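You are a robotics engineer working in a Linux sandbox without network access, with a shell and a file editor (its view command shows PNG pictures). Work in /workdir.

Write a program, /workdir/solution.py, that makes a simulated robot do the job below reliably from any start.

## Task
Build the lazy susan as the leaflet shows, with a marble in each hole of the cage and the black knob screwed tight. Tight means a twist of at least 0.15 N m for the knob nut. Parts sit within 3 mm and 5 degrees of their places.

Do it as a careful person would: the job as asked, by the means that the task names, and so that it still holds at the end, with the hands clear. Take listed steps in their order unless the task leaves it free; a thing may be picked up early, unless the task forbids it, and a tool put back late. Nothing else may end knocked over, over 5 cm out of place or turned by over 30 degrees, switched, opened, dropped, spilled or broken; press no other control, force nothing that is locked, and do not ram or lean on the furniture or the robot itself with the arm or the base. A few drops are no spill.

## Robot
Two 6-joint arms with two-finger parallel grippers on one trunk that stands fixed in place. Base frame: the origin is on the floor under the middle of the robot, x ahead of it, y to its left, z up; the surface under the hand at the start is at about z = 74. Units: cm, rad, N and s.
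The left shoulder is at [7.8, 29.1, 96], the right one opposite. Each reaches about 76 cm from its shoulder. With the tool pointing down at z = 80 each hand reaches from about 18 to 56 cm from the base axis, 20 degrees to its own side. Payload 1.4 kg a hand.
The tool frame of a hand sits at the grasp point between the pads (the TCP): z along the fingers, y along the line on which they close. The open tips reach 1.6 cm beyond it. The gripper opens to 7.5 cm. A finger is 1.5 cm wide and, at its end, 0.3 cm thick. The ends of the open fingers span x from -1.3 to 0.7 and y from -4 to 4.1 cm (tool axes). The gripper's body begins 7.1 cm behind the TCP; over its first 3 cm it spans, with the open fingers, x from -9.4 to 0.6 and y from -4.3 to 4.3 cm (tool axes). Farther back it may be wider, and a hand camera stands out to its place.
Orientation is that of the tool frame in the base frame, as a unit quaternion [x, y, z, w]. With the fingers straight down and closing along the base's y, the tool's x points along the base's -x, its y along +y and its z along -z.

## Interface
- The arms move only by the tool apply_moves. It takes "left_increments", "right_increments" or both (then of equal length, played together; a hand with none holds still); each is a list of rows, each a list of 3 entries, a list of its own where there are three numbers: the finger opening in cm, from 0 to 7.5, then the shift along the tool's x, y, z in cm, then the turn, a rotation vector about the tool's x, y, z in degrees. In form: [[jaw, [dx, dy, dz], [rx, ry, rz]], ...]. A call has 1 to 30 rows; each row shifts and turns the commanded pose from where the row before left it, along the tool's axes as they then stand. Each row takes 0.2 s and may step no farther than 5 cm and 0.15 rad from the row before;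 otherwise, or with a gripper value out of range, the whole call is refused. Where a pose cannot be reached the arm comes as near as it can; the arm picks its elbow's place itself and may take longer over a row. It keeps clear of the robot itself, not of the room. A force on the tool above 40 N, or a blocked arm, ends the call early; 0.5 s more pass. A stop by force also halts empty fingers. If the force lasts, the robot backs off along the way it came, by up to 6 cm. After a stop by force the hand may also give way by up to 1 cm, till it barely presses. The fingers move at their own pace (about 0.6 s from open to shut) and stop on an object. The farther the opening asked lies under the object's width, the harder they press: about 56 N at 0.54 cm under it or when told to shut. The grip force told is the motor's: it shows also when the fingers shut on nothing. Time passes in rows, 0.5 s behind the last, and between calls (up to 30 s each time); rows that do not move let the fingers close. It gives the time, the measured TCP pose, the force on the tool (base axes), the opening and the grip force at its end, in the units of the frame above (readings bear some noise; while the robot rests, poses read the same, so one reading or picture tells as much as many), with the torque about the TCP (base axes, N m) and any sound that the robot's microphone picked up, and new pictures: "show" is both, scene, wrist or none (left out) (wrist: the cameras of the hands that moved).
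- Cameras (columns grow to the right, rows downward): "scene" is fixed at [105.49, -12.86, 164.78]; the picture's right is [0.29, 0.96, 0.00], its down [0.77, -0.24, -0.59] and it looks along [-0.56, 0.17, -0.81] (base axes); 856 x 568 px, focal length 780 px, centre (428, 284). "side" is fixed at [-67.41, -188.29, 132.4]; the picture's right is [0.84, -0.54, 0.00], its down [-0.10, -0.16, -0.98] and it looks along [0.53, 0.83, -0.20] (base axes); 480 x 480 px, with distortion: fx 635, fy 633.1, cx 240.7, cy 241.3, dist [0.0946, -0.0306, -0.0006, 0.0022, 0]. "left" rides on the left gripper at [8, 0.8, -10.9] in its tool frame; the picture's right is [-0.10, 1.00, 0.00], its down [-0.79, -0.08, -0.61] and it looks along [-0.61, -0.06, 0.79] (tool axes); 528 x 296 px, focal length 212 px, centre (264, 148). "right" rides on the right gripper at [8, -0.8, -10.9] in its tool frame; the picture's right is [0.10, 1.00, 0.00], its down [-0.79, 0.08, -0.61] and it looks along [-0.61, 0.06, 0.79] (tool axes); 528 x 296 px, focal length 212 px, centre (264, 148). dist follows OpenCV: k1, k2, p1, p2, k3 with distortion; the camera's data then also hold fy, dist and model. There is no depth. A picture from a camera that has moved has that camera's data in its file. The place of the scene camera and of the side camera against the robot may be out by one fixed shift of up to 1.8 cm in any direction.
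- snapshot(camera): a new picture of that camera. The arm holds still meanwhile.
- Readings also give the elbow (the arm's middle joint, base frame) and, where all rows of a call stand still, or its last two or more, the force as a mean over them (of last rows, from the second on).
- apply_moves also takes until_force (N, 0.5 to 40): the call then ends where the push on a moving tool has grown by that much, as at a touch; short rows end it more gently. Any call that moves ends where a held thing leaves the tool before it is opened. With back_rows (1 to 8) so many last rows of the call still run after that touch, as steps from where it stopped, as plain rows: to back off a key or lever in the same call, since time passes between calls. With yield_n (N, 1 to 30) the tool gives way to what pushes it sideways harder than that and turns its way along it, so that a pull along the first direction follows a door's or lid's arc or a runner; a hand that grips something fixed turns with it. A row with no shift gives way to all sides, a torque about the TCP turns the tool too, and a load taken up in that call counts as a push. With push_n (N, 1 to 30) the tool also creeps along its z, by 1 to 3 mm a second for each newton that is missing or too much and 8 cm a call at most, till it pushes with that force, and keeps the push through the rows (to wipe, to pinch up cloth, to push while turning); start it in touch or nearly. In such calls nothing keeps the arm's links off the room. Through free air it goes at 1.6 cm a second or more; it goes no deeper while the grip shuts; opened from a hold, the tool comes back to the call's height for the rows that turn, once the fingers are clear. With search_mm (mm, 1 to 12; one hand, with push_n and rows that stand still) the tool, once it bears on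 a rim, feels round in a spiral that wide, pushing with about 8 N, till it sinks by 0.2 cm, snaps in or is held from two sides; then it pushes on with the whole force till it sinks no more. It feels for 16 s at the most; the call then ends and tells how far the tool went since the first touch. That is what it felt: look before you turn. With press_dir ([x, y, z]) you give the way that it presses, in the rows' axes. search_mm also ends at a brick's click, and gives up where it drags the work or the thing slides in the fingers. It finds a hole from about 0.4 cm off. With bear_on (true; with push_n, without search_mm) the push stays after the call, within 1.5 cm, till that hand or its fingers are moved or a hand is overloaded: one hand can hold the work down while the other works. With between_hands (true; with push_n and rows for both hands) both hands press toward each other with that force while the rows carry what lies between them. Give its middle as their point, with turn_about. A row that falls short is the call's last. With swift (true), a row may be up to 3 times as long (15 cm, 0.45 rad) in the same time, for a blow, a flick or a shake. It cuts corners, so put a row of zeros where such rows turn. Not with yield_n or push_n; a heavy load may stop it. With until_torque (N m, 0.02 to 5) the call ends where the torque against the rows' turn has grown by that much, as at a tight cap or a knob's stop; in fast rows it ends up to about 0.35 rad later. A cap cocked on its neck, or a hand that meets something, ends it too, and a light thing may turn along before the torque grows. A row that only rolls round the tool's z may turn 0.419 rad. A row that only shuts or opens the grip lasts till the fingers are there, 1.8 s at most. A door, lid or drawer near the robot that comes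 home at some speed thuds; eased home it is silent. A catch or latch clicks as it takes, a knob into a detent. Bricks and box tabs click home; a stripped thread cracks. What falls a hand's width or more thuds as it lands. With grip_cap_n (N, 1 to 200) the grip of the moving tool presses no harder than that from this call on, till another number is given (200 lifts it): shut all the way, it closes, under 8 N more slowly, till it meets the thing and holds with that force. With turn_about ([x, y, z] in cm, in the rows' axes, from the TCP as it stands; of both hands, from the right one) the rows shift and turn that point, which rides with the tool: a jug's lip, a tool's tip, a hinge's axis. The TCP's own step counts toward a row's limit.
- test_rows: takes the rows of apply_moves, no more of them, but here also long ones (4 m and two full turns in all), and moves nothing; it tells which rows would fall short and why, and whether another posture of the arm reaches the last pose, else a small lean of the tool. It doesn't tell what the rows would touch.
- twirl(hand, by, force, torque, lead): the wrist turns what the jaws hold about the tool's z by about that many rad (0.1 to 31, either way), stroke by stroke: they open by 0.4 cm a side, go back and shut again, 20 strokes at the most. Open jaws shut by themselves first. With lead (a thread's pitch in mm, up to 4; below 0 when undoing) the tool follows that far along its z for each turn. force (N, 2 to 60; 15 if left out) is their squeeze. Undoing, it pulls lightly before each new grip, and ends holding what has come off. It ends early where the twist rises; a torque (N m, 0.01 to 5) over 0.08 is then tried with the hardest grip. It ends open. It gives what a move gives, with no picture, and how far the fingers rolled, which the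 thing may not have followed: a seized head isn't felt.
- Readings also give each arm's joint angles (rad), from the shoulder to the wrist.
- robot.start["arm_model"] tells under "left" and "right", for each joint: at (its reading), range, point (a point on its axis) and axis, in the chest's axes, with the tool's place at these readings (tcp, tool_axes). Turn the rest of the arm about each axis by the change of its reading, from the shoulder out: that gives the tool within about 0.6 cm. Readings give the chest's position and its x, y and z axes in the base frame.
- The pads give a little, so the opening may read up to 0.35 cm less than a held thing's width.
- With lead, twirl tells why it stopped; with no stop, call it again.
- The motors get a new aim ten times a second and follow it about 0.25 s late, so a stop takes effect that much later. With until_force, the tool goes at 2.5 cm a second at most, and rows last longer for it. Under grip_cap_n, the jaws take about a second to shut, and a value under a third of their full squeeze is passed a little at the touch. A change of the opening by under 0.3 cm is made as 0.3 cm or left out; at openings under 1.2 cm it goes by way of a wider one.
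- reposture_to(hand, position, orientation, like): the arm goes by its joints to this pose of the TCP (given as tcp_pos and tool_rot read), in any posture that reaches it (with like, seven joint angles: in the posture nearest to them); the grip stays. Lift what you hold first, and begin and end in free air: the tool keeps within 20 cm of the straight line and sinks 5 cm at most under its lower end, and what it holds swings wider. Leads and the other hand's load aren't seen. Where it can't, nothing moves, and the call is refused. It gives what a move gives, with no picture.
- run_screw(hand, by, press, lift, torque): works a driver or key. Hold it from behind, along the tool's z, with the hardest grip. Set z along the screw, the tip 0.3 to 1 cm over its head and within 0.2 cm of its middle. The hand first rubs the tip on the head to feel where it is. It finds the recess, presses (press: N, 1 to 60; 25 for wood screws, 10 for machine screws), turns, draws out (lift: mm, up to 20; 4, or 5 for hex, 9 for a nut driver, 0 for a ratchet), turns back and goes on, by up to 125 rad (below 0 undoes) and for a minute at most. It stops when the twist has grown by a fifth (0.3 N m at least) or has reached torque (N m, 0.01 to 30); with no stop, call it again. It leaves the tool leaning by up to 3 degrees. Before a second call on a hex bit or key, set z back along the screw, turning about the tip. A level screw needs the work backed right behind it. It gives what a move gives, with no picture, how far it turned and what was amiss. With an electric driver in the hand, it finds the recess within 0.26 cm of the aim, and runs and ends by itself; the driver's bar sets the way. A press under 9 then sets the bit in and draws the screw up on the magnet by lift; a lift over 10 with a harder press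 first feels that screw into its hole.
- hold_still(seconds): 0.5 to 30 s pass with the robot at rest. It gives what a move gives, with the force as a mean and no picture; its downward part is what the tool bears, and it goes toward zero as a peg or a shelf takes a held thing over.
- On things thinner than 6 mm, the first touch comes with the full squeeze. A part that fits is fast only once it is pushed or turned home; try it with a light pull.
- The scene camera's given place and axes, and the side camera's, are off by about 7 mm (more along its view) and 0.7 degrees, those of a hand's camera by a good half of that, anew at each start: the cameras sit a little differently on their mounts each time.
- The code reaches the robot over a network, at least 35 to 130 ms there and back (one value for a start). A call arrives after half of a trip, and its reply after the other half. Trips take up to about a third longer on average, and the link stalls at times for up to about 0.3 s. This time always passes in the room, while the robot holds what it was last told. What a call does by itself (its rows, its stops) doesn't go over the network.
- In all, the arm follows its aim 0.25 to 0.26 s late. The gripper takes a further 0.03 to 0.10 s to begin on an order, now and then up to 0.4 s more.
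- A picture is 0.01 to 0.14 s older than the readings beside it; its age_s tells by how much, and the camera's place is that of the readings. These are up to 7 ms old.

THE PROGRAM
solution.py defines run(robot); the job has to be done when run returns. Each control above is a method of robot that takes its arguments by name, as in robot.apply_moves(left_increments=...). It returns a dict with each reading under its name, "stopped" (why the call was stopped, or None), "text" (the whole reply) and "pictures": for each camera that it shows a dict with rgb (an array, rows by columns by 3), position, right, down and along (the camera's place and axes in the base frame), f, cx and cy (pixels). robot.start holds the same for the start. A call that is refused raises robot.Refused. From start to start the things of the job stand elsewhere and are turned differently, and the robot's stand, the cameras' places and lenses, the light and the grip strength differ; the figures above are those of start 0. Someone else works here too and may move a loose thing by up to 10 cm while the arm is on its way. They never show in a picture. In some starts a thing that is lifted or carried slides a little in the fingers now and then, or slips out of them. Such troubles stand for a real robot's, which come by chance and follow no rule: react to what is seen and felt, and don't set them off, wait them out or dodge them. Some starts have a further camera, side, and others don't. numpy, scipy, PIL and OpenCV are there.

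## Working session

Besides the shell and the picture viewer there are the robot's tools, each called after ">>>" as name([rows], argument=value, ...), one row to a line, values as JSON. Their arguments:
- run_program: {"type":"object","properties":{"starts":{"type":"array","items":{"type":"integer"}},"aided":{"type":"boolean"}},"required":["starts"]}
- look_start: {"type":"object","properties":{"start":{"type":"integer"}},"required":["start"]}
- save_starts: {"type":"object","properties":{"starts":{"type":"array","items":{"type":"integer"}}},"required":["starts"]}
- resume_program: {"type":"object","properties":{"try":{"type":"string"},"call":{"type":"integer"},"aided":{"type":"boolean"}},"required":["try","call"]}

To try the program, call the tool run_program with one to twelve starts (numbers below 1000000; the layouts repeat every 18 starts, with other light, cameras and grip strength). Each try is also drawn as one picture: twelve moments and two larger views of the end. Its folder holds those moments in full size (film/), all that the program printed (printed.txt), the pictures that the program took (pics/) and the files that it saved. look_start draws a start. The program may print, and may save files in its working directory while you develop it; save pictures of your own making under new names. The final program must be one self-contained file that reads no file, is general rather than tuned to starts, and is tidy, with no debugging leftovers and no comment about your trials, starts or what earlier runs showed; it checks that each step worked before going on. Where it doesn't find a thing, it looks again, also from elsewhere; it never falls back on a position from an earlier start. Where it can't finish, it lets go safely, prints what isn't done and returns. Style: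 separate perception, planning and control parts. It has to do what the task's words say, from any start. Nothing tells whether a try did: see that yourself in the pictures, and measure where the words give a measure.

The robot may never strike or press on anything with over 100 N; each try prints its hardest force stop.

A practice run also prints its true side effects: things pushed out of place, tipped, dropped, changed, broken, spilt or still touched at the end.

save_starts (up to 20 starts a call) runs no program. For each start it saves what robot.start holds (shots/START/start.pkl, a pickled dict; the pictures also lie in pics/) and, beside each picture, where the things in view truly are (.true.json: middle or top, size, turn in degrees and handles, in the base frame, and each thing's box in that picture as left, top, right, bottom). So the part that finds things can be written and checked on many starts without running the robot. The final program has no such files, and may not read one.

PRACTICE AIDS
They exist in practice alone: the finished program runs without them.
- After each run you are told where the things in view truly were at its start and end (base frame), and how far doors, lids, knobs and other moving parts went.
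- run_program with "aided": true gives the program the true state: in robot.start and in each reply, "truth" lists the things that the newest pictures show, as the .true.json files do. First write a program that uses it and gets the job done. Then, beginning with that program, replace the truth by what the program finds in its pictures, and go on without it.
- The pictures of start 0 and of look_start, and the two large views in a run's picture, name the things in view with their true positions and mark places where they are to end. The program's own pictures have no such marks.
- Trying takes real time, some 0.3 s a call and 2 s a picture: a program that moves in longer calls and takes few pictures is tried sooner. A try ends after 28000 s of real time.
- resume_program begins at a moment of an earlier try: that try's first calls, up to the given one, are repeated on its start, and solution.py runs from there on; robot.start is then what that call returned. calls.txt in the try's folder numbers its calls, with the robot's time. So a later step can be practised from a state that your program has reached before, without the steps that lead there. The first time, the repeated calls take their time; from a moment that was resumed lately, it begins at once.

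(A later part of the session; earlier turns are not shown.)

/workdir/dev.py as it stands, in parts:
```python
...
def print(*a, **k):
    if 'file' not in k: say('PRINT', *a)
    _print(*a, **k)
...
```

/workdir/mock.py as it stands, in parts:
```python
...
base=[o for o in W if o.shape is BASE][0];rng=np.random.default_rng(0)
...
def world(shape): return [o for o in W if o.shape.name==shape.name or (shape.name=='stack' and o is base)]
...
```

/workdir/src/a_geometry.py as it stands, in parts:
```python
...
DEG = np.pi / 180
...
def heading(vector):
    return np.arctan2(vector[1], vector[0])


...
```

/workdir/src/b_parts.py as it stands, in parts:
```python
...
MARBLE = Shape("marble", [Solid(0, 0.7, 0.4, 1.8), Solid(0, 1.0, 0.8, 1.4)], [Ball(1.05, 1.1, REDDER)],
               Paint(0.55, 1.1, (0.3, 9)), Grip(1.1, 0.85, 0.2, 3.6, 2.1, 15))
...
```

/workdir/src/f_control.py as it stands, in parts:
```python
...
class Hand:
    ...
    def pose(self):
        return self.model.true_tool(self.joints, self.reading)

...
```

```bash
cd /workdir && cat src/b_parts.py src/e_planning.py
```

```text
# ---------------------------------------------------------------- part models

TABLE_Z = 74.0

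# How the colour changes across an edge, outward from the part's axis (weights of log R, G, B).
ANY = (0.0, 0.0, 0.0)
BRIGHTER, DARKER = (0.4, 0.4, 0.2), (-0.4, -0.4, -0.2)
BLUER, REDDER = (-0.8, 0.0, 0.8), (0.8, 0.0, -0.8)
WHITER, WOODIER = (-0.5, 0.1, 0.8), (0.5, -0.1, -0.8)
WARMER = (0.9, 0.2, -0.3)

Solid = namedtuple("Solid", "inner outer low high")
# A ring's `near` tone holds on the half toward the eye; None stands for an edge too faint to use.
Ring = namedtuple("Ring", "radius z near far at", defaults=[(0, 0)])
Wall = namedtuple("Wall", "radius low high tone")
Ball = namedtuple("Ball", "radius z tone at", defaults=[(0, 0)])
# The colour on a circle about the axis, as ranges of what View.colours measures; glare may wash out a shiny one.
Paint = namedtuple("Paint", "radius z blueness yellowness brightness shiny", defaults=[(-9, 9)] * 3 + [False])
# The point `height` up a part's axis goes `depth` beyond the TCP, and the tips stay above the height `floor`.
Grip = namedtuple("Grip", "height depth floor opening width force")
Outline = namedtuple("Outline", "points tangents outward tones groups")


def subset(outline, keep):
    return Outline(*(field[keep] for field in outline))


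def hidden(points, eye, solids):
    """Which points the solids, all about the z axis, hide from the eye."""
    covered, ray = np.zeros(len(points), bool), eye - points
    climb = np.where(abs(ray[:, 2]) < 1e-6, 1e-6, ray[:, 2])
    nearest = -(points * ray)[:, :2].sum(1) / np.maximum((ray[:, :2] ** 2).sum(1), 1e-9)
    for solid in solids:
        ends = np.array([solid.low + 0.03 - points[:, 2], solid.high - 0.03 - points[:, 2]]) / climb
        enter, leave = np.maximum(ends.min(0), 0), np.minimum(ends.max(0), 1)
        along = np.array([enter, leave, np.clip(nearest, enter, np.maximum(enter, leave))])
        radii = np.linalg.norm(points[:, :2] + along[..., None] * ray[:, :2], axis=-1)
        covered |= (leave > enter) & (radii[2] < solid.outer - 0.03) & (radii.max(0) > solid.inner + 0.03)
    return covered


def circle(first, second, radius, spacing):
    """Unit vectors outward from and along a circle, about `spacing` apart."""
    count = int(np.clip(2 * np.pi * radius / spacing, 10, 120))
    angles = (np.arange(count)[:, None] + 0.5) * 2 * np.pi / count
    return np.cos(angles) * first + np.sin(angles) * second, np.cos(angles) * second - np.sin(angles) * first


def trace(feature, eye, spacing):
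    """Points, tangents, outward directions and tones of one feature as seen from the eye."""
    if isinstance(feature, Wall):
        toward, distance = unit(eye * [1, 1, 0]), max(np.hypot(*eye[:2]), 1.01 * feature.radius)
        ahead = feature.radius / distance
        length = (feature.high - feature.low) * distance / np.linalg.norm(eye)
        count = int(np.clip(length / spacing, 2, 30))
        sides = np.repeat([[-1.0], [1.0]], count, 0)
        outward = ahead * toward + sides * np.sqrt(1 - ahead ** 2) * np.cross(UP, toward)
        heights = np.tile(np.linspace(feature.low, feature.high, count + 2)[1:-1], 2)
        points = feature.radius * outward + heights[:, None] * UP
        return points, np.tile(UP, (2 * count, 1)), outward, np.tile(feature.tone, (2 * count, 1))
    centre = np.r_[feature.at, feature.z]
    toward = unit(eye - centre)
    side = unit(np.cross(UP, toward + 1e-6))
    if isinstance(feature, Ball):
        outward, tangents = circle(side, np.cross(toward, side), feature.radius, spacing)
        ahead = feature.radius / np.linalg.norm(eye - centre)
        points = centre + feature.radius * (ahead * toward + np.sqrt(1 - ahead ** 2) * outward)
        return points, tangents, outward, np.tile(feature.tone, (len(points), 1))
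    outward, tangents = circle(side, np.cross(UP, side), feature.radius, spacing)
    points = centre + feature.radius * outward
    near = (outward * (eye - points)).sum(1) > 0
    keep = np.where(near, feature.near is not None, feature.far is not None)
    tones = np.where(near[:, None], feature.near or ANY, feature.far or ANY)
    return points[keep], tangents[keep], outward[keep], tones[keep]


class Shape:
    """A body of revolution about its z axis, with the origin under its foot.

    `facets` is how far it is from round, and `proof` the share of its edges that a picture has to bear out.
    """

    def __init__(self, name, solids, features, paint=None, grip=None, silhouette=False, facets=0.0, proof=0.55):
        self.name, self.solids, self.features, self.paint, self.grip = name, solids, features, paint, grip
        self.silhouette, self.facets, self.proof = silhouette, facets, proof
        self.radius = max(solid.outer for solid in solids)
        self.height = max(solid.high for solid in solids)

    def outline(self, eye, spacing):
        """The edges that can be seen from the eye, in the shape's own frame."""
        traces = [trace(feature, eye, spacing) for feature in self.features]
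        groups = np.repeat(np.arange(len(traces)), [len(t[0]) for t in traces])
        outline = Outline(*(np.concatenate(field) for field in zip(*traces)), groups)
        covered = hidden(outline.points, eye, self.solids)
        if self.silhouette:
            covered |= hidden(outline.points, 2 * outline.points - eye, self.solids)
        return subset(outline, ~covered)

    def centred(self):
        """The shape with only those features that don't depend on its turn about the axis."""
        shape = copy(self)
        shape.features = [feature for feature in self.features if not any(getattr(feature, "at", ()))]
        return shape


def lifted(items, rise):
    """Solids or features, set higher by `rise`."""
    return [item._replace(**{key: getattr(item, key) + rise for key in ("z", "low", "high") if key in item._fields})
            for item in items]


HOLES = [(6.2 * np.cos(k * np.pi / 3), 6.2 * np.sin(k * np.pi / 3)) for k in range(6)]
BOLT_TIP = 9.6

BASE = Shape("base", [Solid(0, 9.5, 0, 2.0), Solid(0, 0.4, 2.0, BOLT_TIP)],
             [Ring(5.0, 2.0, WHITER, WHITER), Ring(7.4, 2.0, WOODIER, WOODIER), Ring(9.5, 2.0, None, ANY),
              Ring(9.5, 0, BRIGHTER, None)],
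             Paint(6.2, 2.0, (-0.9, 0.6)), Grip(6.0, 0.0, 2.0, 4.0, 0.75, 200))
BUSH = Shape("bush", [Solid(0.45, 1.0, 0, 5.5)],
             [Ring(0.45, 5.5, BRIGHTER, BRIGHTER), Ring(1.0, 5.5, WOODIER, WOODIER), Wall(1.0, 0, 5.5, ANY),
              Ring(1.0, 0, ANY, None)],
             Paint(0.72, 5.5, (-1.3, 0.6), brightness=(-1.5, 9)), Grip(4.2, 0.0, 0.0, 4.0, 1.9, 200), proof=0.62)
CAGE = Shape("cage", [Solid(1.04, 8.1, 0, 0.71), Solid(1.04, 1.9, 0.71, 2.0)],
             [Ring(8.11, 0.71, DARKER, WOODIER), Ring(1.04, 2.0, BRIGHTER, BRIGHTER)]
             + [Ring(1.17, 0.71, BRIGHTER, BRIGHTER, hole) for hole in HOLES],
             Paint(4.2, 0.71, (-0.7, 0.6)), Grip(1.55, 1.0, 0.78, 6.0, 3.7, 200))
MARBLE = Shape("marble", [Solid(0, 0.7, 0.4, 1.8), Solid(0, 1.0, 0.8, 1.4)], [Ball(1.05, 1.1, REDDER)],
               Paint(0.55, 1.1, (0.3, 9)), Grip(1.1, 0.85, 0.2, 3.6, 2.1, 15))
TOP = Shape("top", [Solid(1.05, 11.1, 0, 1.2), Solid(10.7, 11.1, 1.2, 2.3), Solid(1.05, 2.19, 1.2, 2.97)],
            [Ring(11.15, 2.1, DARKER, None), Ring(11.36, 2.07, None, ANY), Ring(10.74, 2.3, None, BRIGHTER),
             Ring(10.43, 1.22, None, DARKER), Ring(2.2, 2.97, DARKER, None), Ring(2.2, 1.3, BRIGHTER, None),
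             Ring(1.05, 3.2, BRIGHTER, BRIGHTER)],
            Paint(6.2, 1.2, (-2.8, -0.7)), Grip(2.3, 1.0, 1.3, 6.5, 4.3, 200))
WASHER = Shape("washer", [Solid(0.45, 1.6, 0, 0.9)],
               [Ring(1.585, 0.9, None, ANY), Ring(1.585, 0, BLUER, None), Ring(0.45, 0.9, BRIGHTER, BRIGHTER)],
               Paint(1.05, 0.9, yellowness=(0.7, 9), shiny=True), Grip(0.55, 1.25, 0.07, 5.0, 3.1, 200), proof=0.7)
KNOB = Shape("knob", [Solid(0, 1.14, 0, 2.0), Solid(0, 1.73, 2.0, 3.69), Solid(0, 1.4, 3.69, 4.1)],
             [Ring(1.4, 4.1, None, ANY), Ring(1.73, 3.69, None, WARMER), Wall(1.73, 2.0, 3.69, WARMER),
              Ring(1.73, 2.0, WARMER, None), Wall(1.14, 0, 2.0, WARMER), Ring(1.14, 0, WARMER, None)],
             Paint(0.9, 2.3, (-1.1, 0.6), brightness=(-9, 0.2)), Grip(3.0, 0.6, 2.2, 5.5, 3.4, 25),
             silhouette=True, facets=0.04, proof=0.6)

# How high each part's foot lies over the table when it sits in its place.
SEATS = {BUSH: 2.0, CAGE: 2.08, MARBLE: 2.0, TOP: 4.2, WASHER: 7.45, KNOB: 8.35}


def assembly(parts, filled=()):
    """The base with these parts on it and marbles in these holes, with the edges that then show."""
    solids = BASE.solids + [solid for part in parts for solid in lifted(part.solids, SEATS[part])]
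    if TOP in parts:
        features = lifted(TOP.features[:-1], SEATS[TOP])
        features += lifted(WASHER.features[:2], SEATS[WASHER]) if WASHER in parts else []
    elif CAGE in parts:
        empty = [feature for feature in CAGE.features[2:] if feature.at not in filled]
        marbles = [MARBLE.features[0]._replace(at=hole) for hole in filled]
        features = BASE.features[2:] + lifted(CAGE.features[:1] + empty, SEATS[CAGE]) + lifted(marbles, SEATS[MARBLE])
    else:
        features = BASE.features
    clear = 0.2 + max([7.5] + [SEATS[part] + part.height for part in parts])
    return Shape("stack", solids, features, grip=BASE.grip._replace(height=clear + 0.6, depth=1.0, floor=clear))


# A finger's corners in the tool frame, with y counted outward from its pad.
FINGER = np.array([[-4.61, 0, -4.43], [-1.18, 0, 0.7], [-0.27, 0, 1.52], [0.46, 0, 1.58], [0.65, 0.24, 1.44],
                   [0.66, 0.5, -0.04], [0.69, 0.72, -1.35], [0.71, 1.83, -4.03], [0.7, 3.6, -6.0],
                   [-4.6, 3.6, -7.0], [-4.6, 0, -7.0], [0.7, 0, -7.0]])


class Fingers:
    """The outline of a hand's own two fingers in its camera, in the tool frame."""

    # Two corners, the direction away from the finger, and how many points lie between.
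    EDGES = [(0, 1, (-1, 0, 0.6), 14), (1, 2, (-1, 0, 0.8), 3), (3, 4, (0, 0, 1), 3), (4, 5, (0, 1, 0), 8),
             (5, 6, (0, 1, 0), 8), (6, 7, (0, 1, 0), 10)]
    radius, height, facets, silhouette = 0, 0, 0, False

    def __init__(self, opening):
        self.corners = [(FINGER + [0, opening / 2, 0]) * [1, side, 1] for side in (-1, 1)]

    def outline(self, eye, spacing):
        rows = [(corners[a] + (k + 0.5) / count * (corners[b] - corners[a]), unit(corners[b] - corners[a]),
                 np.multiply(away, [1, side, 1]), BRIGHTER, 0)
                for side, corners in zip((-1, 1), self.corners)
                for a, b, away, count in self.EDGES for k in range(count)]
        return Outline(*(np.array(field) for field in zip(*rows)))

    def hulls(self):
        """Sets of corners whose convex hulls cover the fingers, and one for the rack behind them."""
        fingers = [corners[piece] for corners in self.corners for piece in (np.r_[0:8], np.r_[0, 7:12])]
        return fingers, np.array([[x, y, -6.5] for x in (-9.4, 0.6) for y in (-4.8, 4.8)])


# ---------------------------------------------------------------- planning

CRUISE_Z = TABLE_Z + BOLT_TIP + 1.8
FARTHEST = 68.0

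# Views for learning an arm's errors: yaw from the bearing, tilt, side lean (degrees), aim to the side, distance.
CALIBRATION_VIEWS = [(0, 15, 0, 0, 33), (40, 10, 0, 0, 31), (30, 15, 0, -0.5, 31), (15, 15, 20, 0, 30),
                     (0, 35, 0, 0, 31), (-15, 15, -20, 0, 30), (-30, 15, 0, 0.5, 31), (-65, 0, 0, 0, 27),
                     (0, 0, 0, 0, 25)]
# Where to look for a bare place, from the middle of the table's near part.
SITE_VIEWS = [(0, -12, 0), (0, 12, 0), (-8, 0, 0)]
# Two rounds of views over the table: bearing (degrees), distance from the arm's foot, tilt (degrees).
SURVEY_ROUNDS = [[(-28, 23, 0), (-22, 39, 4), (25, 39, 4), (32, 23, 0)],
                 [(45, 32, 5), (0, 46, 15), (-50, 34, 5), (0, 20, -10)]]


def lowest(tool, opening, load=None):
    """The height of the lowest point of the fingers and of what they hold."""
    points = apply(tool, np.concatenate(Fingers(opening).corners))
    if load:
        rim = load.shape.radius * circle(ALONG_X, ALONG_Y, 1, 1)[0]
        points = np.r_[points, apply(tool @ load.pose, rim)]
    return points[:, 2].min()


def backed(tool, distance):
    return tool @ make_pose([0, 0, -distance])


def gripping(thing, axes):
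    """The tool pose with these axes that grips a thing."""
    grip = thing.shape.grip
    tool = make_pose(apply(thing.pose, grip.height * UP) - axes @ [-0.05, 0, grip.depth], axes)
    too_low = thing.pose[2, 3] + grip.floor - lowest(tool, grip.opening)
    return backed(tool, max(too_low, 0) / -axes[2, 2])


def surface_points(things):
    """Points on the upper rims of the things' solids."""
    rims = [apply(thing.pose, solid.outer * circle(ALONG_X, ALONG_Y, solid.outer, 0.5)[0] + solid.high * UP)
            for thing in things for solid in thing.shape.solids]
    return np.concatenate([np.zeros((0, 3)), *rims])


def collides(tool, opening, points, margin):
    """Whether any of the points lies within a margin beside the fingers, the gripper's body or its camera."""
    x, y, z = apply(inverse(tool), points).T
    front = np.interp(z, [-4.4, 0.7, 1.6], [-4.6, -1.2, -0.3])
    thickness = np.interp(z, [-6, -4, -1.4, 1.6], [3.6, 1.8, 0.7, 0.3])
    beside = abs(y) - opening / 2
    finger = (z < 1.6) & (x > front - margin) & (x < 0.7 + margin) & (beside > -margin) & (beside < thickness + margin)
    body = (z < margin - 7.1) & (x > -9.4 - margin) & (x < 0.7 + margin) & (abs(y) < 4.5 + margin)
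    camera = np.linalg.norm([x - 8, y, z + 10.9], axis=0) < 3 + margin
    return (finger | body | camera).any()


def finger_clutter(view, tool, thing):
    """How much the picture shows where the fingertips would come down beside a thing."""
    beside = thing.shape.grip.opening / 2 + np.array([-0.3, 0.0, 0.3, 0.6])
    tips = [[x, side * y, z] for side in (-1, 1) for y in beside for z, front in ((1.5, -0.7), (0.8, -1.3), (0, -1.9))
            for x in np.linspace(front, 0.9, 9)]
    points = apply(tool, tips)
    ball = thing._replace(shape=Shape("", [Solid(0, thing.shape.radius, 0, thing.shape.height)], []))
    return (view.clutter(points) * ~view.hides(points, [ball], 0.2)).mean()


def plan_grasp(model, thing, obstacles=(), view=None, failed_yaws=()):
    """The tool pose for gripping a thing that is within reach and clearest of what lies around; else None."""
    bearing, points, options = model.bearing(thing.pose[:3, 3]), surface_points(obstacles), []
    small = thing.shape in (MARBLE, WASHER, KNOB)
    for swing in np.arange(-105, 106, 15) * DEG if small else np.array([-15, 0, 15]) * DEG:
        for tilt in np.arange(0, 49, 4) * DEG:
            sideways = thing.shape is MARBLE and tilt < 17 * DEG
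            tool = gripping(thing, tool_axes(bearing, tilt, swing) if sideways else tool_axes(bearing + swing, tilt))
            if model.reaches(raised(tool, 2.5)):
                cost = 0.06 * abs(swing) + 0.15 * tilt + 0.2 * tilt * abs(swing)
                cost += sum(weight * collides(tool, thing.shape.grip.opening, points, margin)
                            for margin, weight in ((0.1, 1.0), (0.5, 0.1), (1.0, 0.03)))
                cost += sum(0.5 * np.cos(yaw_of(tool) - yaw) ** 8 for yaw in failed_yaws)
                cost += sum(0.3 * (not model.clears_body(backed(tool, distance))) for distance in (0, 9.5))
                options.append((cost + (finger_clutter(view, tool, thing) if view and small else 0), tool))
                break
    return min(options, key=lambda option: option[0])[1] if options else None


def carrying(load, target, yaw):
    """The tool pose, of about this yaw, that brings a held part to the target pose."""
    spin = yaw - yaw_of(target @ inverse(load.pose))
    return target @ upright(0, spin) @ inverse(load.pose)


def pulled_in(model, pose):
    """The pose, drawn toward the arm's foot as far as it takes to be within reach."""
    inward = -model.outward(pose[:3, 3])
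    return next((p for p in (moved(pose, k * inward) for k in range(9)) if model.reaches(p, 0.7)), pose)


def glide(start, goal):
    """Poses along a straight line, turning about the vertical the way that doesn't wind the wrist up."""
    spin = yaw_of(goal) - yaw_of(start)
    rest = difference(moved(goal, 0, -spin * UP), start)
    count = int(max(np.linalg.norm(rest[:3]) / 3.0, abs(spin) / 0.13, np.linalg.norm(rest[3:]) / 0.13)) + 1
    return [moved(moved(start, f * rest[:3], f * rest[3:]), 0, f * spin * UP) for f in np.arange(1, count + 1) / count]


def route(model, start, goal, opening, load, height):
    """Poses that go up to a clear height, across and down to the goal."""
    ends = [pulled_in(model, raised(pose, max(height - lowest(pose, opening, load), 0))) for pose in (start, goal)]
    across = [raised(pose, max(height - lowest(pose, opening, load), 0)) for pose in glide(*ends)]
    return glide(start, ends[0]) + across + glide(ends[1], goal)


def viewpoint(model, target, swing, tilt, lean, aside, distance):
    """A tool pose from which the camera shows the target above the fingers; None if there is none in reach."""
    for k in (0, 1, -1, 2, -2, 3, -3, 4):
        axes = tool_axes(model.bearing(target) + swing * DEG, (tilt + 6 * k) * DEG) @ rotation([lean * DEG, 0, 0])
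        eye = target - (distance + 2 * max(k, 0)) * axes @ model.mount[:3, :3] @ unit(np.array([aside, -0.25, 1]))
        tool = make_pose(eye - axes @ model.mount[:3, 3], axes)
        if lowest(tool, 7.5) > CRUISE_Z and model.clears_body(tool) and model.reaches(tool):
            return tool
    return None


def survey_poses(model, views):
    poses = [make_pose(model.foot * [1, 1, 0] + rotation(bearing * DEG * UP) @ [distance, 0, TABLE_Z + 21],
                       tool_axes(bearing * DEG, tilt * DEG)) for bearing, distance, tilt in views]
    return [pose for pose in poses if model.clears_body(pose) and model.reaches(pose, 0.5)]


def rest_pose(model, centre):
    """A pose out of the other hand's way, from which the camera shows the place of the work."""
    place = np.array([27.0, centre[1] + 33 * np.sign(model.foot[1]), TABLE_Z + 23])
    yaw = model.bearing(place) + np.clip(heading(centre - place) - model.bearing(place), -70 * DEG, 70 * DEG)
    return make_pose(place, tool_axes(yaw, 22 * DEG))


def choose_site(views, base, feet):
    """A bare place on the table for the base, where both hands reach it from straight above."""
    spots = grid((ALONG_X, 14, 0.25), (ALONG_Y, 14, 0.25))
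    radii = np.linalg.norm(spots, axis=1)
    weights = np.interp(radii, [10.3, 10.4, 14], [0.05, 0.004, 0])

    def cost(site):
        points = site + spots
        shown = np.array([view.shows(points, dark=True) & ~view.hides(points, [base], 1.2) for view in views])
        clutter = (0.01 + (shown * [view.clutter(points) for view in views]).sum(0)) / (0.1 + shown.sum(0))
        clutter *= apart(points.T, base.pose[:3, 3]) > 11
        distances = np.array([apart(site, foot) for foot in feet])
        return weights @ clutter + 0.1 * (np.maximum(distances - 39, 0) ** 2).sum()

    middle = np.mean(feet, 0) * [1, 1, 0] + [29, 0, TABLE_Z]
    return min(middle + grid((ALONG_X, 5, 1), (ALONG_Y, 12, 1.5)), key=cost)
```

```bash
cd /workdir && cat src/d_perception.py; cat mock.py; cat dev.py; cat build.py
```

```text
# ---------------------------------------------------------------- perception

GAMMA = 2.2
# Where something is believed to be; `support` is the share of its edges in view that a picture bore out.
Thing = namedtuple("Thing", "shape pose covariance support", defaults=[0.0])


class View:
    """A hand camera's picture, its pose with the covariance `doubt`, and the fingers that hide part of it."""

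    def __init__(self, picture, camera, doubt, tool=None, opening=0.0):
        self.light = cv2.GaussianBlur((picture["rgb"].astype("f4") / 255) ** GAMMA, (0, 0), 0.6)
        self.camera, self.eye, self.doubt, self.tool, self.opening = camera, camera[:3, 3], doubt, tool, opening
        self.focal, self.centre = picture["f"], np.array([picture["cx"], picture["cy"]]) - 0.5
        self.size = np.array(self.light.shape[1::-1])
        self.gradients = {}
        self.fingers, self.rack = np.zeros((2, *self.light.shape[:2]), np.uint8)
        if tool is not None:
            fingers, rack = Fingers(opening).hulls()
            for mask, corners in [(self.fingers, piece) for piece in fingers] + [(self.rack, rack)]:
                hull = cv2.convexHull(np.int32(np.round(self.project(apply(tool, corners)))))
                cv2.fillPoly(mask, [hull], 1)
                cv2.polylines(mask, [hull], True, 1, 7)
        self.brightness = np.median(self.light.mean(2)[(self.fingers | self.rack) == 0])

    def project(self, points):
        local = (points - self.eye) @ self.camera[:3, :3]
        return self.focal * local[..., :2] / np.maximum(local[..., 2:], 0.5) + self.centre

    def pixel_size(self, point):
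        return max((point - self.eye) @ self.camera[:3, 2], 5.0) / self.focal

    def doubt_at(self, point):
        """The covariance that the camera's own uncertain pose lends to a thing at this point."""
        outward = lever(point - self.eye)
        return outward @ self.doubt @ outward.T

    def cells(self, pixels):
        column, row = np.moveaxis(np.clip(np.round(pixels), 0, self.size - 1).astype(int), -1, 0)
        return row, column

    def shows(self, points, dark=False):
        """Which points lie in the picture and clear of the hand; a dark thing is lost against the fingers."""
        pixels = self.project(points)
        cells = self.cells(pixels)
        free = self.fingers[cells] == 0
        if self.tool is not None and not dark:
            free |= abs((points - self.tool[:3, 3]) @ self.tool[:3, 1]) < self.opening / 2 - 0.25
        return free & (self.rack[cells] == 0) & ((pixels >= 3) & (pixels < self.size - 3)).all(-1)

    def hides(self, points, things, margin):
        """Which points lie behind any of these things."""
        covered = np.zeros(len(points), bool)
        for thing in things:
            back = inverse(thing.pose)
            grown = [Solid(0, s.outer + margin, s.low - margin / 2, s.high + margin / 2) for s in thing.shape.solids]
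            covered |= hidden(apply(back, points), apply(back, self.eye), grown)
        return covered

    def edges(self, shape, pose, spacing, blockers):
        """A shape's outline in the base frame, with its pixels and their normals."""
        size = self.pixel_size(pose[:3, 3])
        local = shape.outline(apply(inverse(pose), self.eye), spacing * size)
        turn = pose[:3, :3].T
        outline = Outline(apply(pose, local.points), local.tangents @ turn, local.outward @ turn, *local[3:])
        outline = subset(outline, ~self.hides(outline.points, blockers, 2 * size))
        pixels = self.project(outline.points)
        normals = unit(self.project(outline.points + 0.01 * outline.tangents) - pixels)[:, ::-1] * [1, -1]
        away = self.project(outline.points + 0.01 * outline.outward) - pixels
        return outline, pixels, normals * np.where((away * normals).sum(1) < 0, -1, 1)[:, None]

    def gradient(self, blur):
        """Steps of log colour along the columns and the rows."""
        if blur not in self.gradients:
            smooth = cv2.GaussianBlur(np.log(self.light + 0.01), (0, 0), blur) * (blur + 0.7)
            self.gradients[blur] = np.stack([cv2.Sobel(smooth, -1, 1, 0), cv2.Sobel(smooth, -1, 0, 1)], 2) / 4
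        return self.gradients[blur]

    def find_edges(self, pixels, normals, tones, reach):
        """For each pixel, the offset along its normal of the likeliest edge, and that edge's contrast."""
        offsets = np.arange(-reach - 1, reach + 1.01, 0.5)
        line = pixels[:, None] + offsets[:, None] * normals[:, None]
        beside = normals[:, None, ::-1] * [1, -1]
        profile = sum(cv2.remap(self.light, (line + k * beside).astype("f4"), None, cv2.INTER_CUBIC,
                                borderMode=cv2.BORDER_REPLICATE) for k in (-1, 0, 1)) / 3
        steps = (profile[:, 2:] - profile[:, :-2]) / (abs(profile.mean(1, keepdims=True)) + 0.01)
        response = np.where(tones.any(1)[:, None], (steps * tones[:, None]).sum(-1),
                            0.55 * np.linalg.norm(steps, axis=-1))
        before, middle, after = response[:, :-2], response[:, 1:-1], response[:, 2:]
        offsets = offsets[2:-2]
        liking = np.sqrt(np.maximum(middle, 0)) * np.exp(-0.5 * (offsets / reach) ** 2)
        liking *= (middle >= before) & (middle > after)
        best = np.arange(len(pixels)), liking.argmax(1)
        bend = np.minimum(before[best] - 2 * middle[best] + after[best], -1e-6)
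        between = np.clip(0.25 * (before[best] - after[best]) / bend, -0.5, 0.5)
        return offsets[best[1]] + between, np.where(liking[best] > 0, middle[best], 0)

    def colours(self, points):
        """The logs of blueness, yellowness and brightness (against the whole picture's) at these points."""
        red, green, blue = np.moveaxis(self.light[self.cells(self.project(points))] + 0.004, -1, 0)
        return np.log([blue / red, green ** 2 / (red * blue), (red + green + blue) / (3 * self.brightness)])

    def clutter(self, points):
        """How strong an edge shows at each point (0 to 1); unseen points count as doubtful."""
        steps = self.gradient(1.0)[self.cells(self.project(points))]
        strength = np.sqrt((steps ** 2).sum((-1, -2)) / 3)
        return np.where(self.shows(points, dark=True), np.clip((strength - 0.12) / 0.2, 0, 1), 0.1)


def painted(view, shape, pose, shifts=np.zeros((1, 3))):
    """Whether the picture has the shape's colour at each of these shifts of a pose."""
    paint = shape.paint
    points = apply(pose, paint.radius * circle(ALONG_X, ALONG_Y, 1, 0.5)[0] + paint.z * UP) + shifts[:, None]
    shown = view.shows(points)
    colours = view.colours(points)
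    right = np.all([(low < value) & (value < high) for value, (low, high) in zip(colours, paint[2:5])], 0)
    right |= paint.shiny & (colours[2] > 0.25)
    return (right & shown).sum(1) > 0.6 * shown.sum(1)


def match(view, shape, pose, shifts, blur, blockers=()):
    """How well the picture shows the shape at each of these small shifts of a pose (-1 to 1)."""
    outline, _, normals = view.edges(shape, pose, 2 * blur + 1, blockers)
    if len(normals) < 6:
        return np.zeros(len(shifts))
    signed, members = outline.tones.any(1), np.bincount(outline.groups)
    tones = np.where(signed[:, None], outline.tones, BRIGHTER)
    scores = []
    for chunk in np.array_split(shifts, len(shifts) // 2000 + 1):
        points = outline.points + chunk[:, None]
        steps = np.einsum("knac,nc->kna", view.gradient(blur)[view.cells(view.project(points))], tones)
        across, along = (steps * normals).sum(-1), (steps * normals[:, ::-1] * [1, -1]).sum(-1)
        strength = np.where(signed, across, abs(across)) - abs(along)
        weights = view.shows(points, shape.silhouette) / np.sqrt(members[outline.groups])
        whole = np.maximum(weights.sum(1), 0.55 * np.sqrt(members).sum())
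        scores.append((weights * strength / (abs(strength) + 0.12)).sum(1) / whole)
    return np.concatenate(scores)


def grid(*spans):
    """All sums of steps along the given (direction, reach, step) spans."""
    shifts = np.zeros((1, 3))
    for direction, reach, step in spans:
        count = np.round(reach / step)
        line = np.arange(-count, count + 1)[:, None] * step * np.asarray(direction)
        shifts = (shifts[:, None] + line).reshape(-1, 3)
    return shifts


def refine(view, shape, pose, prior, covariance, blockers=(), reaches=(3, 2, 1.5, 1.5)):
    """Pulls a pose onto the picture's edges, weighed against a prior pose with this covariance."""
    known, slack = np.linalg.inv(covariance), shape.facets / view.pixel_size(pose[:3, 3])
    for reach in np.add(reaches, slack):
        outline, pixels, normals = view.edges(shape, pose, 2.5, blockers)
        shown = view.shows(outline.points, shape.silhouette)
        outline, pixels, normals = subset(outline, shown), pixels[shown], normals[shown]
        if len(pixels) < 8:
            return Thing(shape, prior, covariance)
        misses, contrasts = view.find_edges(pixels, normals, outline.tones, reach)
        local = (outline.points - view.eye) @ view.camera[:3, :3]
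        by_point = np.c_[normals, -(normals * local[:, :2]).sum(1) / local[:, 2]] @ view.camera[:3, :3].T
        by_point *= view.focal / local[:, 2:]
        # Each feature's edge may also lie a little inward or outward as a whole.
        members = np.eye(outline.groups.max() + 1)[outline.groups]
        slope = np.c_[by_point, np.cross(outline.points - pose[:3, 3], by_point), members]
        held = np.eye(slope.shape[1]) / 0.2 ** 2
        held[:6, :6] = known
        pull = np.r_[known @ difference(prior, pose), np.zeros(members.shape[1])]
        trust, left = contrasts ** 2 / (contrasts ** 2 + 0.08 ** 2) / (0.4 + slack) ** 2, misses
        for width in (reach, 0.5 * reach, 0.3 * reach + 0.5 * slack):
            weighted = slope.T * trust / (1 + (left / width) ** 2)
            normal = weighted @ slope + held
            step = np.linalg.solve(normal, weighted @ misses + pull)
            left = misses - slope @ step
        pose = moved(pose, step[:3], step[3:6])
    shares = 1 / np.sqrt(members.sum(0))[outline.groups]
    support = np.average((abs(left) < 0.8 + slack) * np.minimum(contrasts / 0.08, 1), weights=shares)
    return Thing(shape, pose, np.linalg.inv(normal)[:6, :6], support)


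def locate(view, shape, prior, covariance, blockers=()):
    """Looks for a shape wherever the prior's covariance lets it be, and fits it there."""
    middle = apply(prior, [0, 0, shape.height / 2])
    size, sight = view.pixel_size(middle), unit(middle - view.eye)
    variances, directions = np.linalg.eigh(covariance[:3, :3])
    spans, blur = [], 1.0 if shape.radius < 15 * size or variances[2] < (4 * size) ** 2 else 2.0
    for sigma, direction in zip(np.sqrt(variances), directions.T):
        in_picture = np.linalg.norm(np.cross(direction, sight)) + shape.radius / (size * view.focal)
        spans.append((direction, 3 * sigma, max(1.5 * blur * size / min(in_picture, 1.0), sigma / 6)))
    shifts = grid(*spans)
    distances = np.einsum("ka,ab,kb->k", shifts, np.linalg.inv(covariance[:3, :3]), shifts)
    shifts, distances = shifts[distances < 10], distances[distances < 10]
    scores = match(view, shape, prior, shifts, blur, blockers) - 0.005 * distances
    start = moved(prior, shifts[scores.argmax()])
    return refine(view, shape, start, prior, covariance, blockers, (2 + 1.5 * blur, 3, 2, 1.5, 1.5))


def recognise(view, thing, blockers=()):
    """The thing where the picture shows it, near where it was believed to be; None if it isn't there."""
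    shape, pose = thing.shape, thing.pose
    covariance = thing.covariance + view.doubt_at(pose[:3, 3])
    round_shape = shape.centred()
    if len(round_shape.features) < len(shape.features) and covariance[5, 5] > (3 * DEG) ** 2:
        rough = locate(view, round_shape, pose, covariance, blockers).pose
        spins = [upright(0, angle) for angle in np.arange(-30, 30, 2) * DEG]
        spin = max(spins, key=lambda s: match(view, shape, rough @ s, np.zeros((1, 3)), 1.0, blockers)[0])
        fit = refine(view, shape, rough @ spin, pose @ spin, covariance, blockers)
    else:
        fit = locate(view, shape, pose, covariance, blockers)
    return fit if fit.support > shape.proof and (not shape.paint or painted(view, shape, fit.pose)[0]) else None


def scan(view, shape, place, reach, rise=0.5, blockers=()):
    """Upright things of this shape within `reach` of a place and about `rise` of its height, likeliest first."""
    cell, round_shape, hits = 6.0, shape.centred(), []
    for centre in place + grid((ALONG_X, reach, cell), (ALONG_Y, reach, cell)):
        pixel, size = view.project(centre), view.pixel_size(centre)
        drop = view.eye[2] - centre[2]
        if (pixel < -20).any() or (pixel > view.size + 20).any() or apart(centre, view.eye) > 2.2 * drop:
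            continue
        blur = 1.0 if shape.radius < 15 * size else 2.0
        step, depth = 1.5 * blur * size, rise + np.sqrt(view.doubt_at(centre)[2, 2])
        sight = (view.eye - centre) / drop
        shifts = grid((ALONG_X, cell / 2, step), (ALONG_Y, cell / 2, step), (sight, depth, step * drop / shape.radius))
        if shape.paint:
            shifts = shifts[painted(view, shape, upright(centre), shifts)]
        if len(shifts):
            scores = match(view, round_shape, upright(centre), shifts, blur, blockers)
            hits += [(scores[k], centre + shifts[k]) for k in np.flatnonzero(scores > 0.2)]
    tried, found = [], []
    for _, spot in sorted(hits, key=lambda hit: -hit[0]):
        if len(tried) < 12 and all(apart(spot, other) > 1.6 * shape.radius for other in tried):
            tried.append(spot)
            guess = Thing(shape, upright(spot), spread(0.3, rise, 0.5 * DEG, 30 * DEG))
            found.append(recognise(view, guess, blockers))
    return sorted(filter(None, found), key=lambda thing: -thing.support)


def find_again(view, thing, reach=12.0, blockers=(), wanted=lambda thing: True):
    """The thing where it was believed to be, or else the nearest like it within reach; None if there is none."""
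    found = recognise(view, thing, blockers)
    if found and wanted(found):
        return found
    others = filter(wanted, scan(view, thing.shape, thing.pose[:3, 3], reach, blockers=blockers))
    return min(others, key=lambda other: apart(other.pose[:3, 3], thing.pose[:3, 3]) - 50 * other.support, default=None)


def at_rest(thing, across=0.2):
    """What to expect of a thing that was just seen, given that it stands level."""
    up = np.sqrt(thing.covariance[2, 2] + 0.1 ** 2)
    return thing._replace(pose=levelled(thing.pose), covariance=spread(across, up, 0.3 * DEG, 5 * DEG))


def measure_mount(picture, opening, mount):
    """The camera's pose in the frame of the fingers, from where it shows them; None if they aren't clear."""
    outward = lever(-mount[:3, 3])
    covariance = outward @ spread(0.3, 0.3, 0.3 * DEG, 0.3 * DEG) @ outward.T
    fit = locate(View(picture, mount, None), Fingers(opening), np.eye(4), covariance)
    return inverse(fit.pose) @ mount if fit.support > 0.6 else None


def measure_load(view, load):
    """Where a held part lies now, in the tool frame; None if it doesn't show between the fingers."""
    outward = lever(load.pose[:3, 3] - [0, 0, 0.8])
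    ahead, pivot = (0.1, 0.1) if load.shape is MARBLE else (0.3, 2.5)
    fits = []
    for slack in (0.3, 1, 3):
        in_grip = np.diag(np.square([ahead * slack, 0.05, 0.3 * slack, 0.7 * DEG, pivot * slack * DEG, 0.7 * DEG]))
        covariance = turned_covariance(outward @ in_grip @ outward.T, view.tool[:3, :3])
        fits.append(locate(view, load.shape, view.tool @ load.pose, covariance))
    fit = fits[np.argmax([fit.support - 0.08 * k for k, fit in enumerate(fits)])]
    return fit._replace(pose=inverse(view.tool) @ fit.pose) if fit.support > 0.45 else None


def filled_holes(view, stack, before):
    """The cage's holes that hold a marble; one that the picture doesn't show stays as it was before."""
    filled = []
    for hole in HOLES:
        seat = stack.pose @ make_pose([*hole, SEATS[MARBLE]])
        points = apply(seat, MARBLE.paint.radius * circle(ALONG_X, ALONG_Y, 1, 0.5)[0] + MARBLE.paint.z * UP)
        shown = view.shows(points, dark=True) & ~view.hides(points, [stack._replace(shape=assembly([BUSH]))], 0.3)
        blue = view.colours(points)[0] > MARBLE.paint.blueness[0]
        if blue[shown].mean() > 0.6 if shown.mean() > 0.4 else hole in before:
            filled.append(hole)
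    return filled
"""offline logic test: mock.py layout [event ...]; events: slip:NAME[:lying|:upside] , move:PHASE:dx:dy"""
import sys,pickle,json,glob,os
k=sys.argv[1];EV=[e.split(':') for e in sys.argv[2:]]
exec(open('solution.py').read().split('# ---- development hooks')[0])
np.set_printoptions(precision=2,suppress=True,linewidth=200)
start=pickle.load(open(f'shots/{k}/start.pkl','rb'))
NM={'turntable base':BASE,'bush':BUSH,'marble cage':CAGE,'marble':MARBLE,'turntable top':TOP,'thick washer':WASHER,'knob nut':KNOB}
T=json.load(open(glob.glob(f'shots/{k}/pics/*scene.true.json')[0]));T=T if isinstance(T,list) else T['things']
class O:
    def __init__(s,shape,pose): s.shape,s.pose,s.on=shape,pose,False
W=[O(NM[t['name']],upright(np.array(t['centre'])-[0,0,NM[t['name']].height/2],t['yaw']*DEG)) for t in T if t['name'] in NM]
base=[o for o in W if o.shape is BASE][0];rng=np.random.default_rng(0)
def shift_base(G):
    for o in W:
        if o is base or o.on: o.pose=G@o.pose
class Robot:
    Refused=type('Refused',(Exception,),{})
    def __init__(s):
        s.start=start;s.rep=dict(start);s.h={};s.t=0;s.n=0;s.turn=0
        for side in ('left','right'):
            P=make_pose(start[side+'_tcp_pos'],Rotation.from_quat(start[side+'_tool_rot']).as_matrix())
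            s.h[side]=dict(cmd=P,P=P,M=ArmModel(start,side,np.eye(4)),q=np.array(start[side+'_joint angles'])[JOINTS],o=None,w=7.5)
    def floor(s,o,P):
        d=apart(P[:3,3],base.pose[:3,3]);b=base.pose[2,3]
        if o is base: return 74
        if o.shape is MARBLE or lean_of(P)>.5: return -99
        if d<0.15 or (d<.5 and o.pose[2,3]<b+ENTRIES[o.shape]-.1): return b+(9.15-s.turn/360*.125 if o.shape is KNOB else SEATS[o.shape])
        return b+ENTRIES[o.shape] if d<1.6 else 74
    def apply_moves(s,show=None,**kw):
        side='left' if 'left_increments' in kw else 'right';h=s.h[side];rows=kw[side+'_increments'];assert 0<len(rows)<=30
        text='';stop=None;F=0;Tz=.08;s.n+=1
        for jaw,d,r in rows:
            assert 0<=jaw<=7.5 and np.linalg.norm(d)<=5 and np.linalg.norm(r)*DEG<=.15,(jaw,d,r)
            h['cmd']=h['cmd']@make_pose(d,rotation(np.array(r)*DEG));s.t+=.2;P=h['cmd'];o=h['o']
            if o:
                Q=P@h['rel'];pen=max(s.floor(o,Q)-Q[2,3],0);F=30*pen;P=raised(P,pen)
            q=h['M'].solve(P,h['q'])
            if q is None or not h['M'].clears_body(moved(P,[1.5,0,0])): text='out of reach';continue
            if o:
                if o is base: shift_base(P@h['rel']@np.linalg.inv(o.pose))
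                else: o.pose=P@h['rel']
                if o.shape is KNOB and apart(o.pose[:3,3],base.pose[:3,3])<.5 and o.pose[2,3]<83.3: s.turn+=(yaw_of(h['P'])-yaw_of(P))/DEG;Tz=.08+max(s.turn-2300,0)*.012
                for e in EV:
                    if e[0]=='slip' and e[1]==o.shape.name and o.pose[2,3]>(78 if o is base else 84):
                        e[0]='done';h['o']=None;h['w']=0;stop='left the tool';p=np.r_[o.pose[:2,3]+[-3,2],74];o.pose=upright(p);print('  [slip]',o.shape.name,p)
                        if e[2:]==['lying']: o.pose=make_pose(p+[0,0,1.0 if o.shape is BUSH else 1.14],rotation(rng.uniform(-3,3)*UP)@rotation([0,(90 if o.shape is BUSH else 73)*DEG,0]))
                        if e[2:]==['upside']: o.pose=make_pose(p+[0,0,o.shape.height],rotation([0,np.pi,0]))
            h['P'],h['q']=P,q
            if jaw>0:
                if h['o']: s.drop(h['o'])
                h['o']=None;h['w']=jaw
            elif not h['o'] and h['w']>0:
                def dist(o):
                    ax=apply(inverse(P)@o.pose,np.linspace(0,o.shape.height,20)[:,None]*UP);return np.linalg.norm(ax-[0,0,.7],axis=1).min()+.3*o.on*(o.shape is not KNOB)+.1*(o is base)
                o=min(W,key=dist);h['w']=0
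                if dist(o)<1.0: h['o'],h['rel'],h['w']=o,inverse(P)@o.pose,o.shape.grip.width;o.on=False
            if stop or Tz>.4 and 'until_torque' in kw: stop=stop or 'torque';break
        if stop or text: h['cmd']=h['P']
        for e in EV:
            if e[0]=='move' and sum(o.on for o in W)>=int(e[1]) and base.pose[0,3]<40 and len(rows)>8 and h['o'] is not base and (len(e)<5 or h['o']):
                e[0]='done';shift_base(make_pose([float(e[2]),float(e[3]),0]));print('  [moved]',base.pose[:3,3])
        s.t+=.5;q=h['q'];s.rep=dict(s.rep,stopped=stop,text=text,time_s=s.t)
        s.rep.update({side+'_tcp_pos':h['P'][:3,3],side+'_tool_rot':Rotation.from_matrix(h['P'][:3,:3]).as_quat(),side+'_joint angles':np.insert(q,2,0),side+'_grip_width':h['w'],side+'_ft_force':[0,0,F],side+'_torque':[0,0,Tz]})
        return s.rep
    def drop(s,o):
        b=base.pose
        if o is base: return
        if o.shape is MARBLE:
            for hole in HOLES:
                if apart(apply(b,[*hole,0]),o.pose[:3,3])<.7: o.pose=b@make_pose([*hole,2]);o.on=True;return
        elif apart(o.pose[:3,3],b[:3,3])<.5: o.on=True;o.pose[:2,3]=b[:2,3];return
        o.pose=upright(np.r_[o.pose[:2,3],74]) if lean_of(o.pose)<.2 else o.pose
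R=Robot()
real_scan,real_locate=scan,locate
def world(shape): return [o for o in W if o.shape.name==shape.name or (shape.name=='stack' and o is base)]
def locate(view,shape,prior,cov,blockers=()):
    if not isinstance(shape,Shape): return Thing(shape,prior,cov,0)
    o=min(world(shape),key=lambda o:np.linalg.norm(o.pose[:3,3]-prior[:3,3]))
    tilt=np.cross(prior[:3,2],o.pose[:3,2]);ok=np.linalg.norm(o.pose[:3,3]-prior[:3,3])<1.8 and (prior[:3,2]@o.pose[:3,2]>.9 or shape is MARBLE)
    P=moved(make_pose(o.pose[:3,3],prior[:3,:3]),rng.normal(0,.04,3),tilt)
    return Thing(shape,P,spread(.03,.03,.003,.01),.95) if ok else Thing(shape,prior,cov,0)
def refine(view,shape,pose,prior,cov,*a): return locate(view,shape,pose,cov)
def match(view,shape,pose,shifts,*a): return np.array([np.cos(6*(heading(pose[:3,0])-heading(base.pose[:3,0])))])
def painted(*a): return [True]
def scan(view,shape,place,reach,rise=.5,blockers=(),**k):
    if not hasattr(scan,shape.name): setattr(scan,shape.name,real_once(view,shape,place,reach))
    return [Thing(shape,o.pose.copy(),spread(.2,.2,.003,.01),.95) for o in world(shape) if apart(o.pose[:3,3],place)<reach and lean_of(o.pose)<.2 and abs(o.pose[2,3]-place[2])<2 and view.shows(o.pose[None,:3,3])[0]]
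_real={}
exec(open('solution.py').read().split('# ---- development hooks')[0],_real)
def real_once(view,shape,place,reach):
    sh=_real.get(shape.name.upper()) or _real['assembly']([]);return _real['scan'](view,sh,place,12)
def filled_holes(view,stack,before): return [h for h in HOLES if any(apart(apply(stack.pose,[*h,0]),o.pose[:3,3])<.8 for o in world(MARBLE))]
if os.path.exists('mock2.py'): exec(open('mock2.py').read())
run(R)
print('t %.0f calls %d'%(R.t,R.n),'on:',[o.shape.name[:2] for o in W if o.on],'base',base.pose[:3,3],'turn %.0f'%R.turn)
# ---- development hooks
import pickle, sys, time, traceback
np.set_printoptions(precision=2, suppress=True, linewidth=220)
_NAMES = {'base': 'turntable base', 'stack': 'turntable base', 'bush': 'bush', 'cage': 'marble cage', 'marble': 'marble', 'top': 'turntable top', 'washer': 'thick washer', 'knob': 'knob nut'}
_D = dict(views=[], fits=[], truth=[], t=0, calls=0, depth=0, job=None)
_F = open('say.txt', 'w')
def say(*a): print('%6.1f c%d' % (_D['t'], _D['calls']), *a, file=_F, flush=True)
def _caller(skip=('send', 'nudge', 'follow', 'w', '_caller', 'apply_moves', '<lambda>', '<genexpr>', '<listcomp>'), n=3):
    return '<'.join([f.name for f in traceback.extract_stack()[::-1] if f.name not in skip][:n])
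def _truth(shape, pose, T=None):
    ts = [t for t in (T or _D['truth']) if t['name'] == _NAMES.get(shape.name)]
    if not ts: return ''
    h = 9.6 if shape.name == 'stack' else shape.height
    c = apply(pose, [0, 0, h / 2]); t = min(ts, key=lambda t: np.linalg.norm(c - t['centre']))
    return 'err %s tilt %s/%.1f' % (c - t['centre'], t['tilt'], lean_of(pose) / DEG)
class _Robot:
    def __init__(s, r): s.r = r; s.start = r.start; s.Refused = r.Refused
    def apply_moves(s, **kw):
        rep = s.r.apply_moves(**kw); side = 'left' if 'left_increments' in kw else 'right'; rows = kw[side + '_increments']
        _D['t'] = rep['time_s']; _D['calls'] += 1
        if rep.get('pictures') and 'truth' in rep: _D['truth'] = rep['truth']
        h = [h for h in _D['job'].hands if h.side == side][0]; old = h.reply; h.reply = rep
        extra = [l for l in rep['text'].split('\n') if not l.startswith(('left_', 'right_', 'chest', 'time', 'right j', 'left j', 'truth', 'taken'))]
        P = h.pose
        say(' .', side[0], _caller(), 'n', len(rows), 'p', P[:3, 3], 'yt %.0f %.0f' % (yaw_of(P) / DEG, np.arccos(-P[2, 2]) / DEG), 'lag', difference(h.reading, h.aim)[:3], 'F', np.array(rep[side + '_ft_force']), 'Tz', rep[side + '_torque'][2], 'w', rep[side + '_grip_width'], ' '.join(extra)[:300])
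        if extra: say('EXTRA', ' | '.join(extra)[:400])
        h.reply = old
        return rep
_look = Hand.look
def look(s, *a, **k):
    v = _look(s, *a, **k); p = s.reply['pictures'][s.side]; v.index = len(_D['views'])
    _D['views'].append(dict(jpg=cv2.imencode('.png', p['rgb'])[1], f=p['f'], cx=p['cx'], cy=p['cy'], camera=v.camera, doubt=v.doubt, tool=v.tool, opening=v.opening, side=s.side, truth=s.reply.get('truth'), tag=_caller(('look', '_caller')), t=_D['t'], call=_D['calls'], joints=s.joints, reading=s.reading))
    say('LOOK', v.index, s.side, _D['views'][-1]['tag']); return v
Hand.look = look
def _plain(x):
    if isinstance(x, Shape): return ('S', x.name, [tuple(s) for s in x.solids], [(type(f).__name__, tuple(f)) for f in x.features], x.paint and tuple(x.paint), x.silhouette)
    if isinstance(x, Thing): return ('T', _plain(x.shape), *x[1:])
    if isinstance(x, (list, tuple)): return [_plain(y) for y in x]
    return None if callable(x) else x
def _wrap(name):
    f = globals()[name]
    def w(view, *a, **k):
        _D['depth'] += 1; t0 = time.process_time()
        try: r = f(view, *a, **k)
        finally: _D['depth'] -= 1
        if _D['depth'] == 0 or name == 'scan':
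            _D['fits'].append((view.index, name, _plain(a), {q: _plain(x) for q, x in k.items()}, _plain(r)))
            sh = a[0] if isinstance(a[0], Shape) else a[0].shape
            if not r and name != 'scan': say('FIT', view.index, name, sh.name, 'NONE')
            for x in (r if isinstance(r, list) else [r] if r else []):
                P = view.tool @ x.pose if name == 'measure_load' else x.pose
                say('FIT', view.index, name, sh.name, P[:3, 3], 'sup %.2f' % x.support, 'sd', np.sqrt(np.diag(x.covariance))[:3], _truth(sh, P), ('moved %s %s' % (difference(x.pose, a[0].pose)[:3], difference(x.pose, a[0].pose)[3:] / DEG)) if name == 'measure_load' else '', '%.1fs' % (time.process_time() - t0))
        return r
    globals()[name] = w
for _n in ('recognise', 'scan', 'find_again', 'measure_load'): _wrap(_n)
_init = Job.__init__
def _jinit(s, r): _init(s, r); _D['job'] = s
Job.__init__ = _jinit
_print = print
def print(*a, **k):
    if 'file' not in k: say('PRINT', *a)
    _print(*a, **k)
_run = run
def run(robot):
    t0 = time.time()
    try: _run(_Robot(robot))
    except Exception: say(traceback.format_exc()); _print(traceback.format_exc()[-600:])
    finally:
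        say('END real %.0f cpu %.0f views %d' % (time.time() - t0, time.process_time(), len(_D['views'])))
        for h in _D['job'].hands: say('ERRORS', h.side, h.model.errors[:10] / DEG, h.model.errors[10:13], h.model.errors[13:16] / DEG, h.model.errors[16:19], h.model.errors[19:] / DEG, h.model.origin, difference(h.model.mount, h.given_mount)[:3])
        pickle.dump(dict(views=_D['views'], fits=_D['fits']), open('log.pkl', 'wb'))
import glob,sys
code=''.join(open(f).read() for f in sorted(glob.glob('src/*.py')))
if 'final' not in sys.argv: code+='\n\n'+open('dev.py').read()
for a in sys.argv[1:]:
    if a.endswith('.py'): code+='\n\n'+open(a).read()
open('solution.py','w').write(code);compile(code,'solution.py','exec');print(len(code.split('\n')),'lines')
```

```bash
cd /workdir && python build.py && cat > mock2.py <<'E'
_fh=filled_holes
def filled_holes(view,stack,before):
    r=_fh(view,stack,before);print('   count',len(before),'->',len(r),'stack',stack.pose[:2,3],'%.0f'%(heading(stack.pose[:3,0])/DEG),'true',base.pose[:2,3],'%.0f'%(heading(base.pose[:3,0])/DEG),sum(o.on for o in world(MARBLE)));return r
E
python mock.py 5 move:4:7:7:held 2>&1 | tail -30; rm mock2.py
```

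```text
1746 lines
   count 0 -> 0 stack [ 29.96 -12.  ] -46 true [ 29.99 -12.02] 15 0
   count 1 -> 1 stack [ 29.94 -12.02] -46 true [ 29.99 -12.02] 15 1
   count 2 -> 2 stack [ 29.99 -12.05] -46 true [ 29.99 -12.02] 15 2
  [moved] [36.99 -5.02 74.  ]
   count 3 -> 2 stack [ 29.92 -12.03] 15 true [ 29.94 -11.99] 15 3
   count 3 -> 3 stack [ 30.01 -11.96] 15 true [ 29.94 -11.99] 15 4
   count 4 -> 4 stack [ 29.91 -11.95] 15 true [ 29.94 -11.99] 15 5
   count 5 -> 5 stack [ 29.88 -11.9 ] 15 true [ 29.94 -11.99] 15 6
Stopped: no marble is to be found within reach. Not done: a marble in each hole, the top on the marbles, the washer on the bolt, the knob screwed tight.
t 635 calls 431 on: ['bu', 'ca', 'ma', 'ma', 'ma', 'ma', 'ma', 'ma'] base [ 29.94 -11.99  74.  ] turn 0
```

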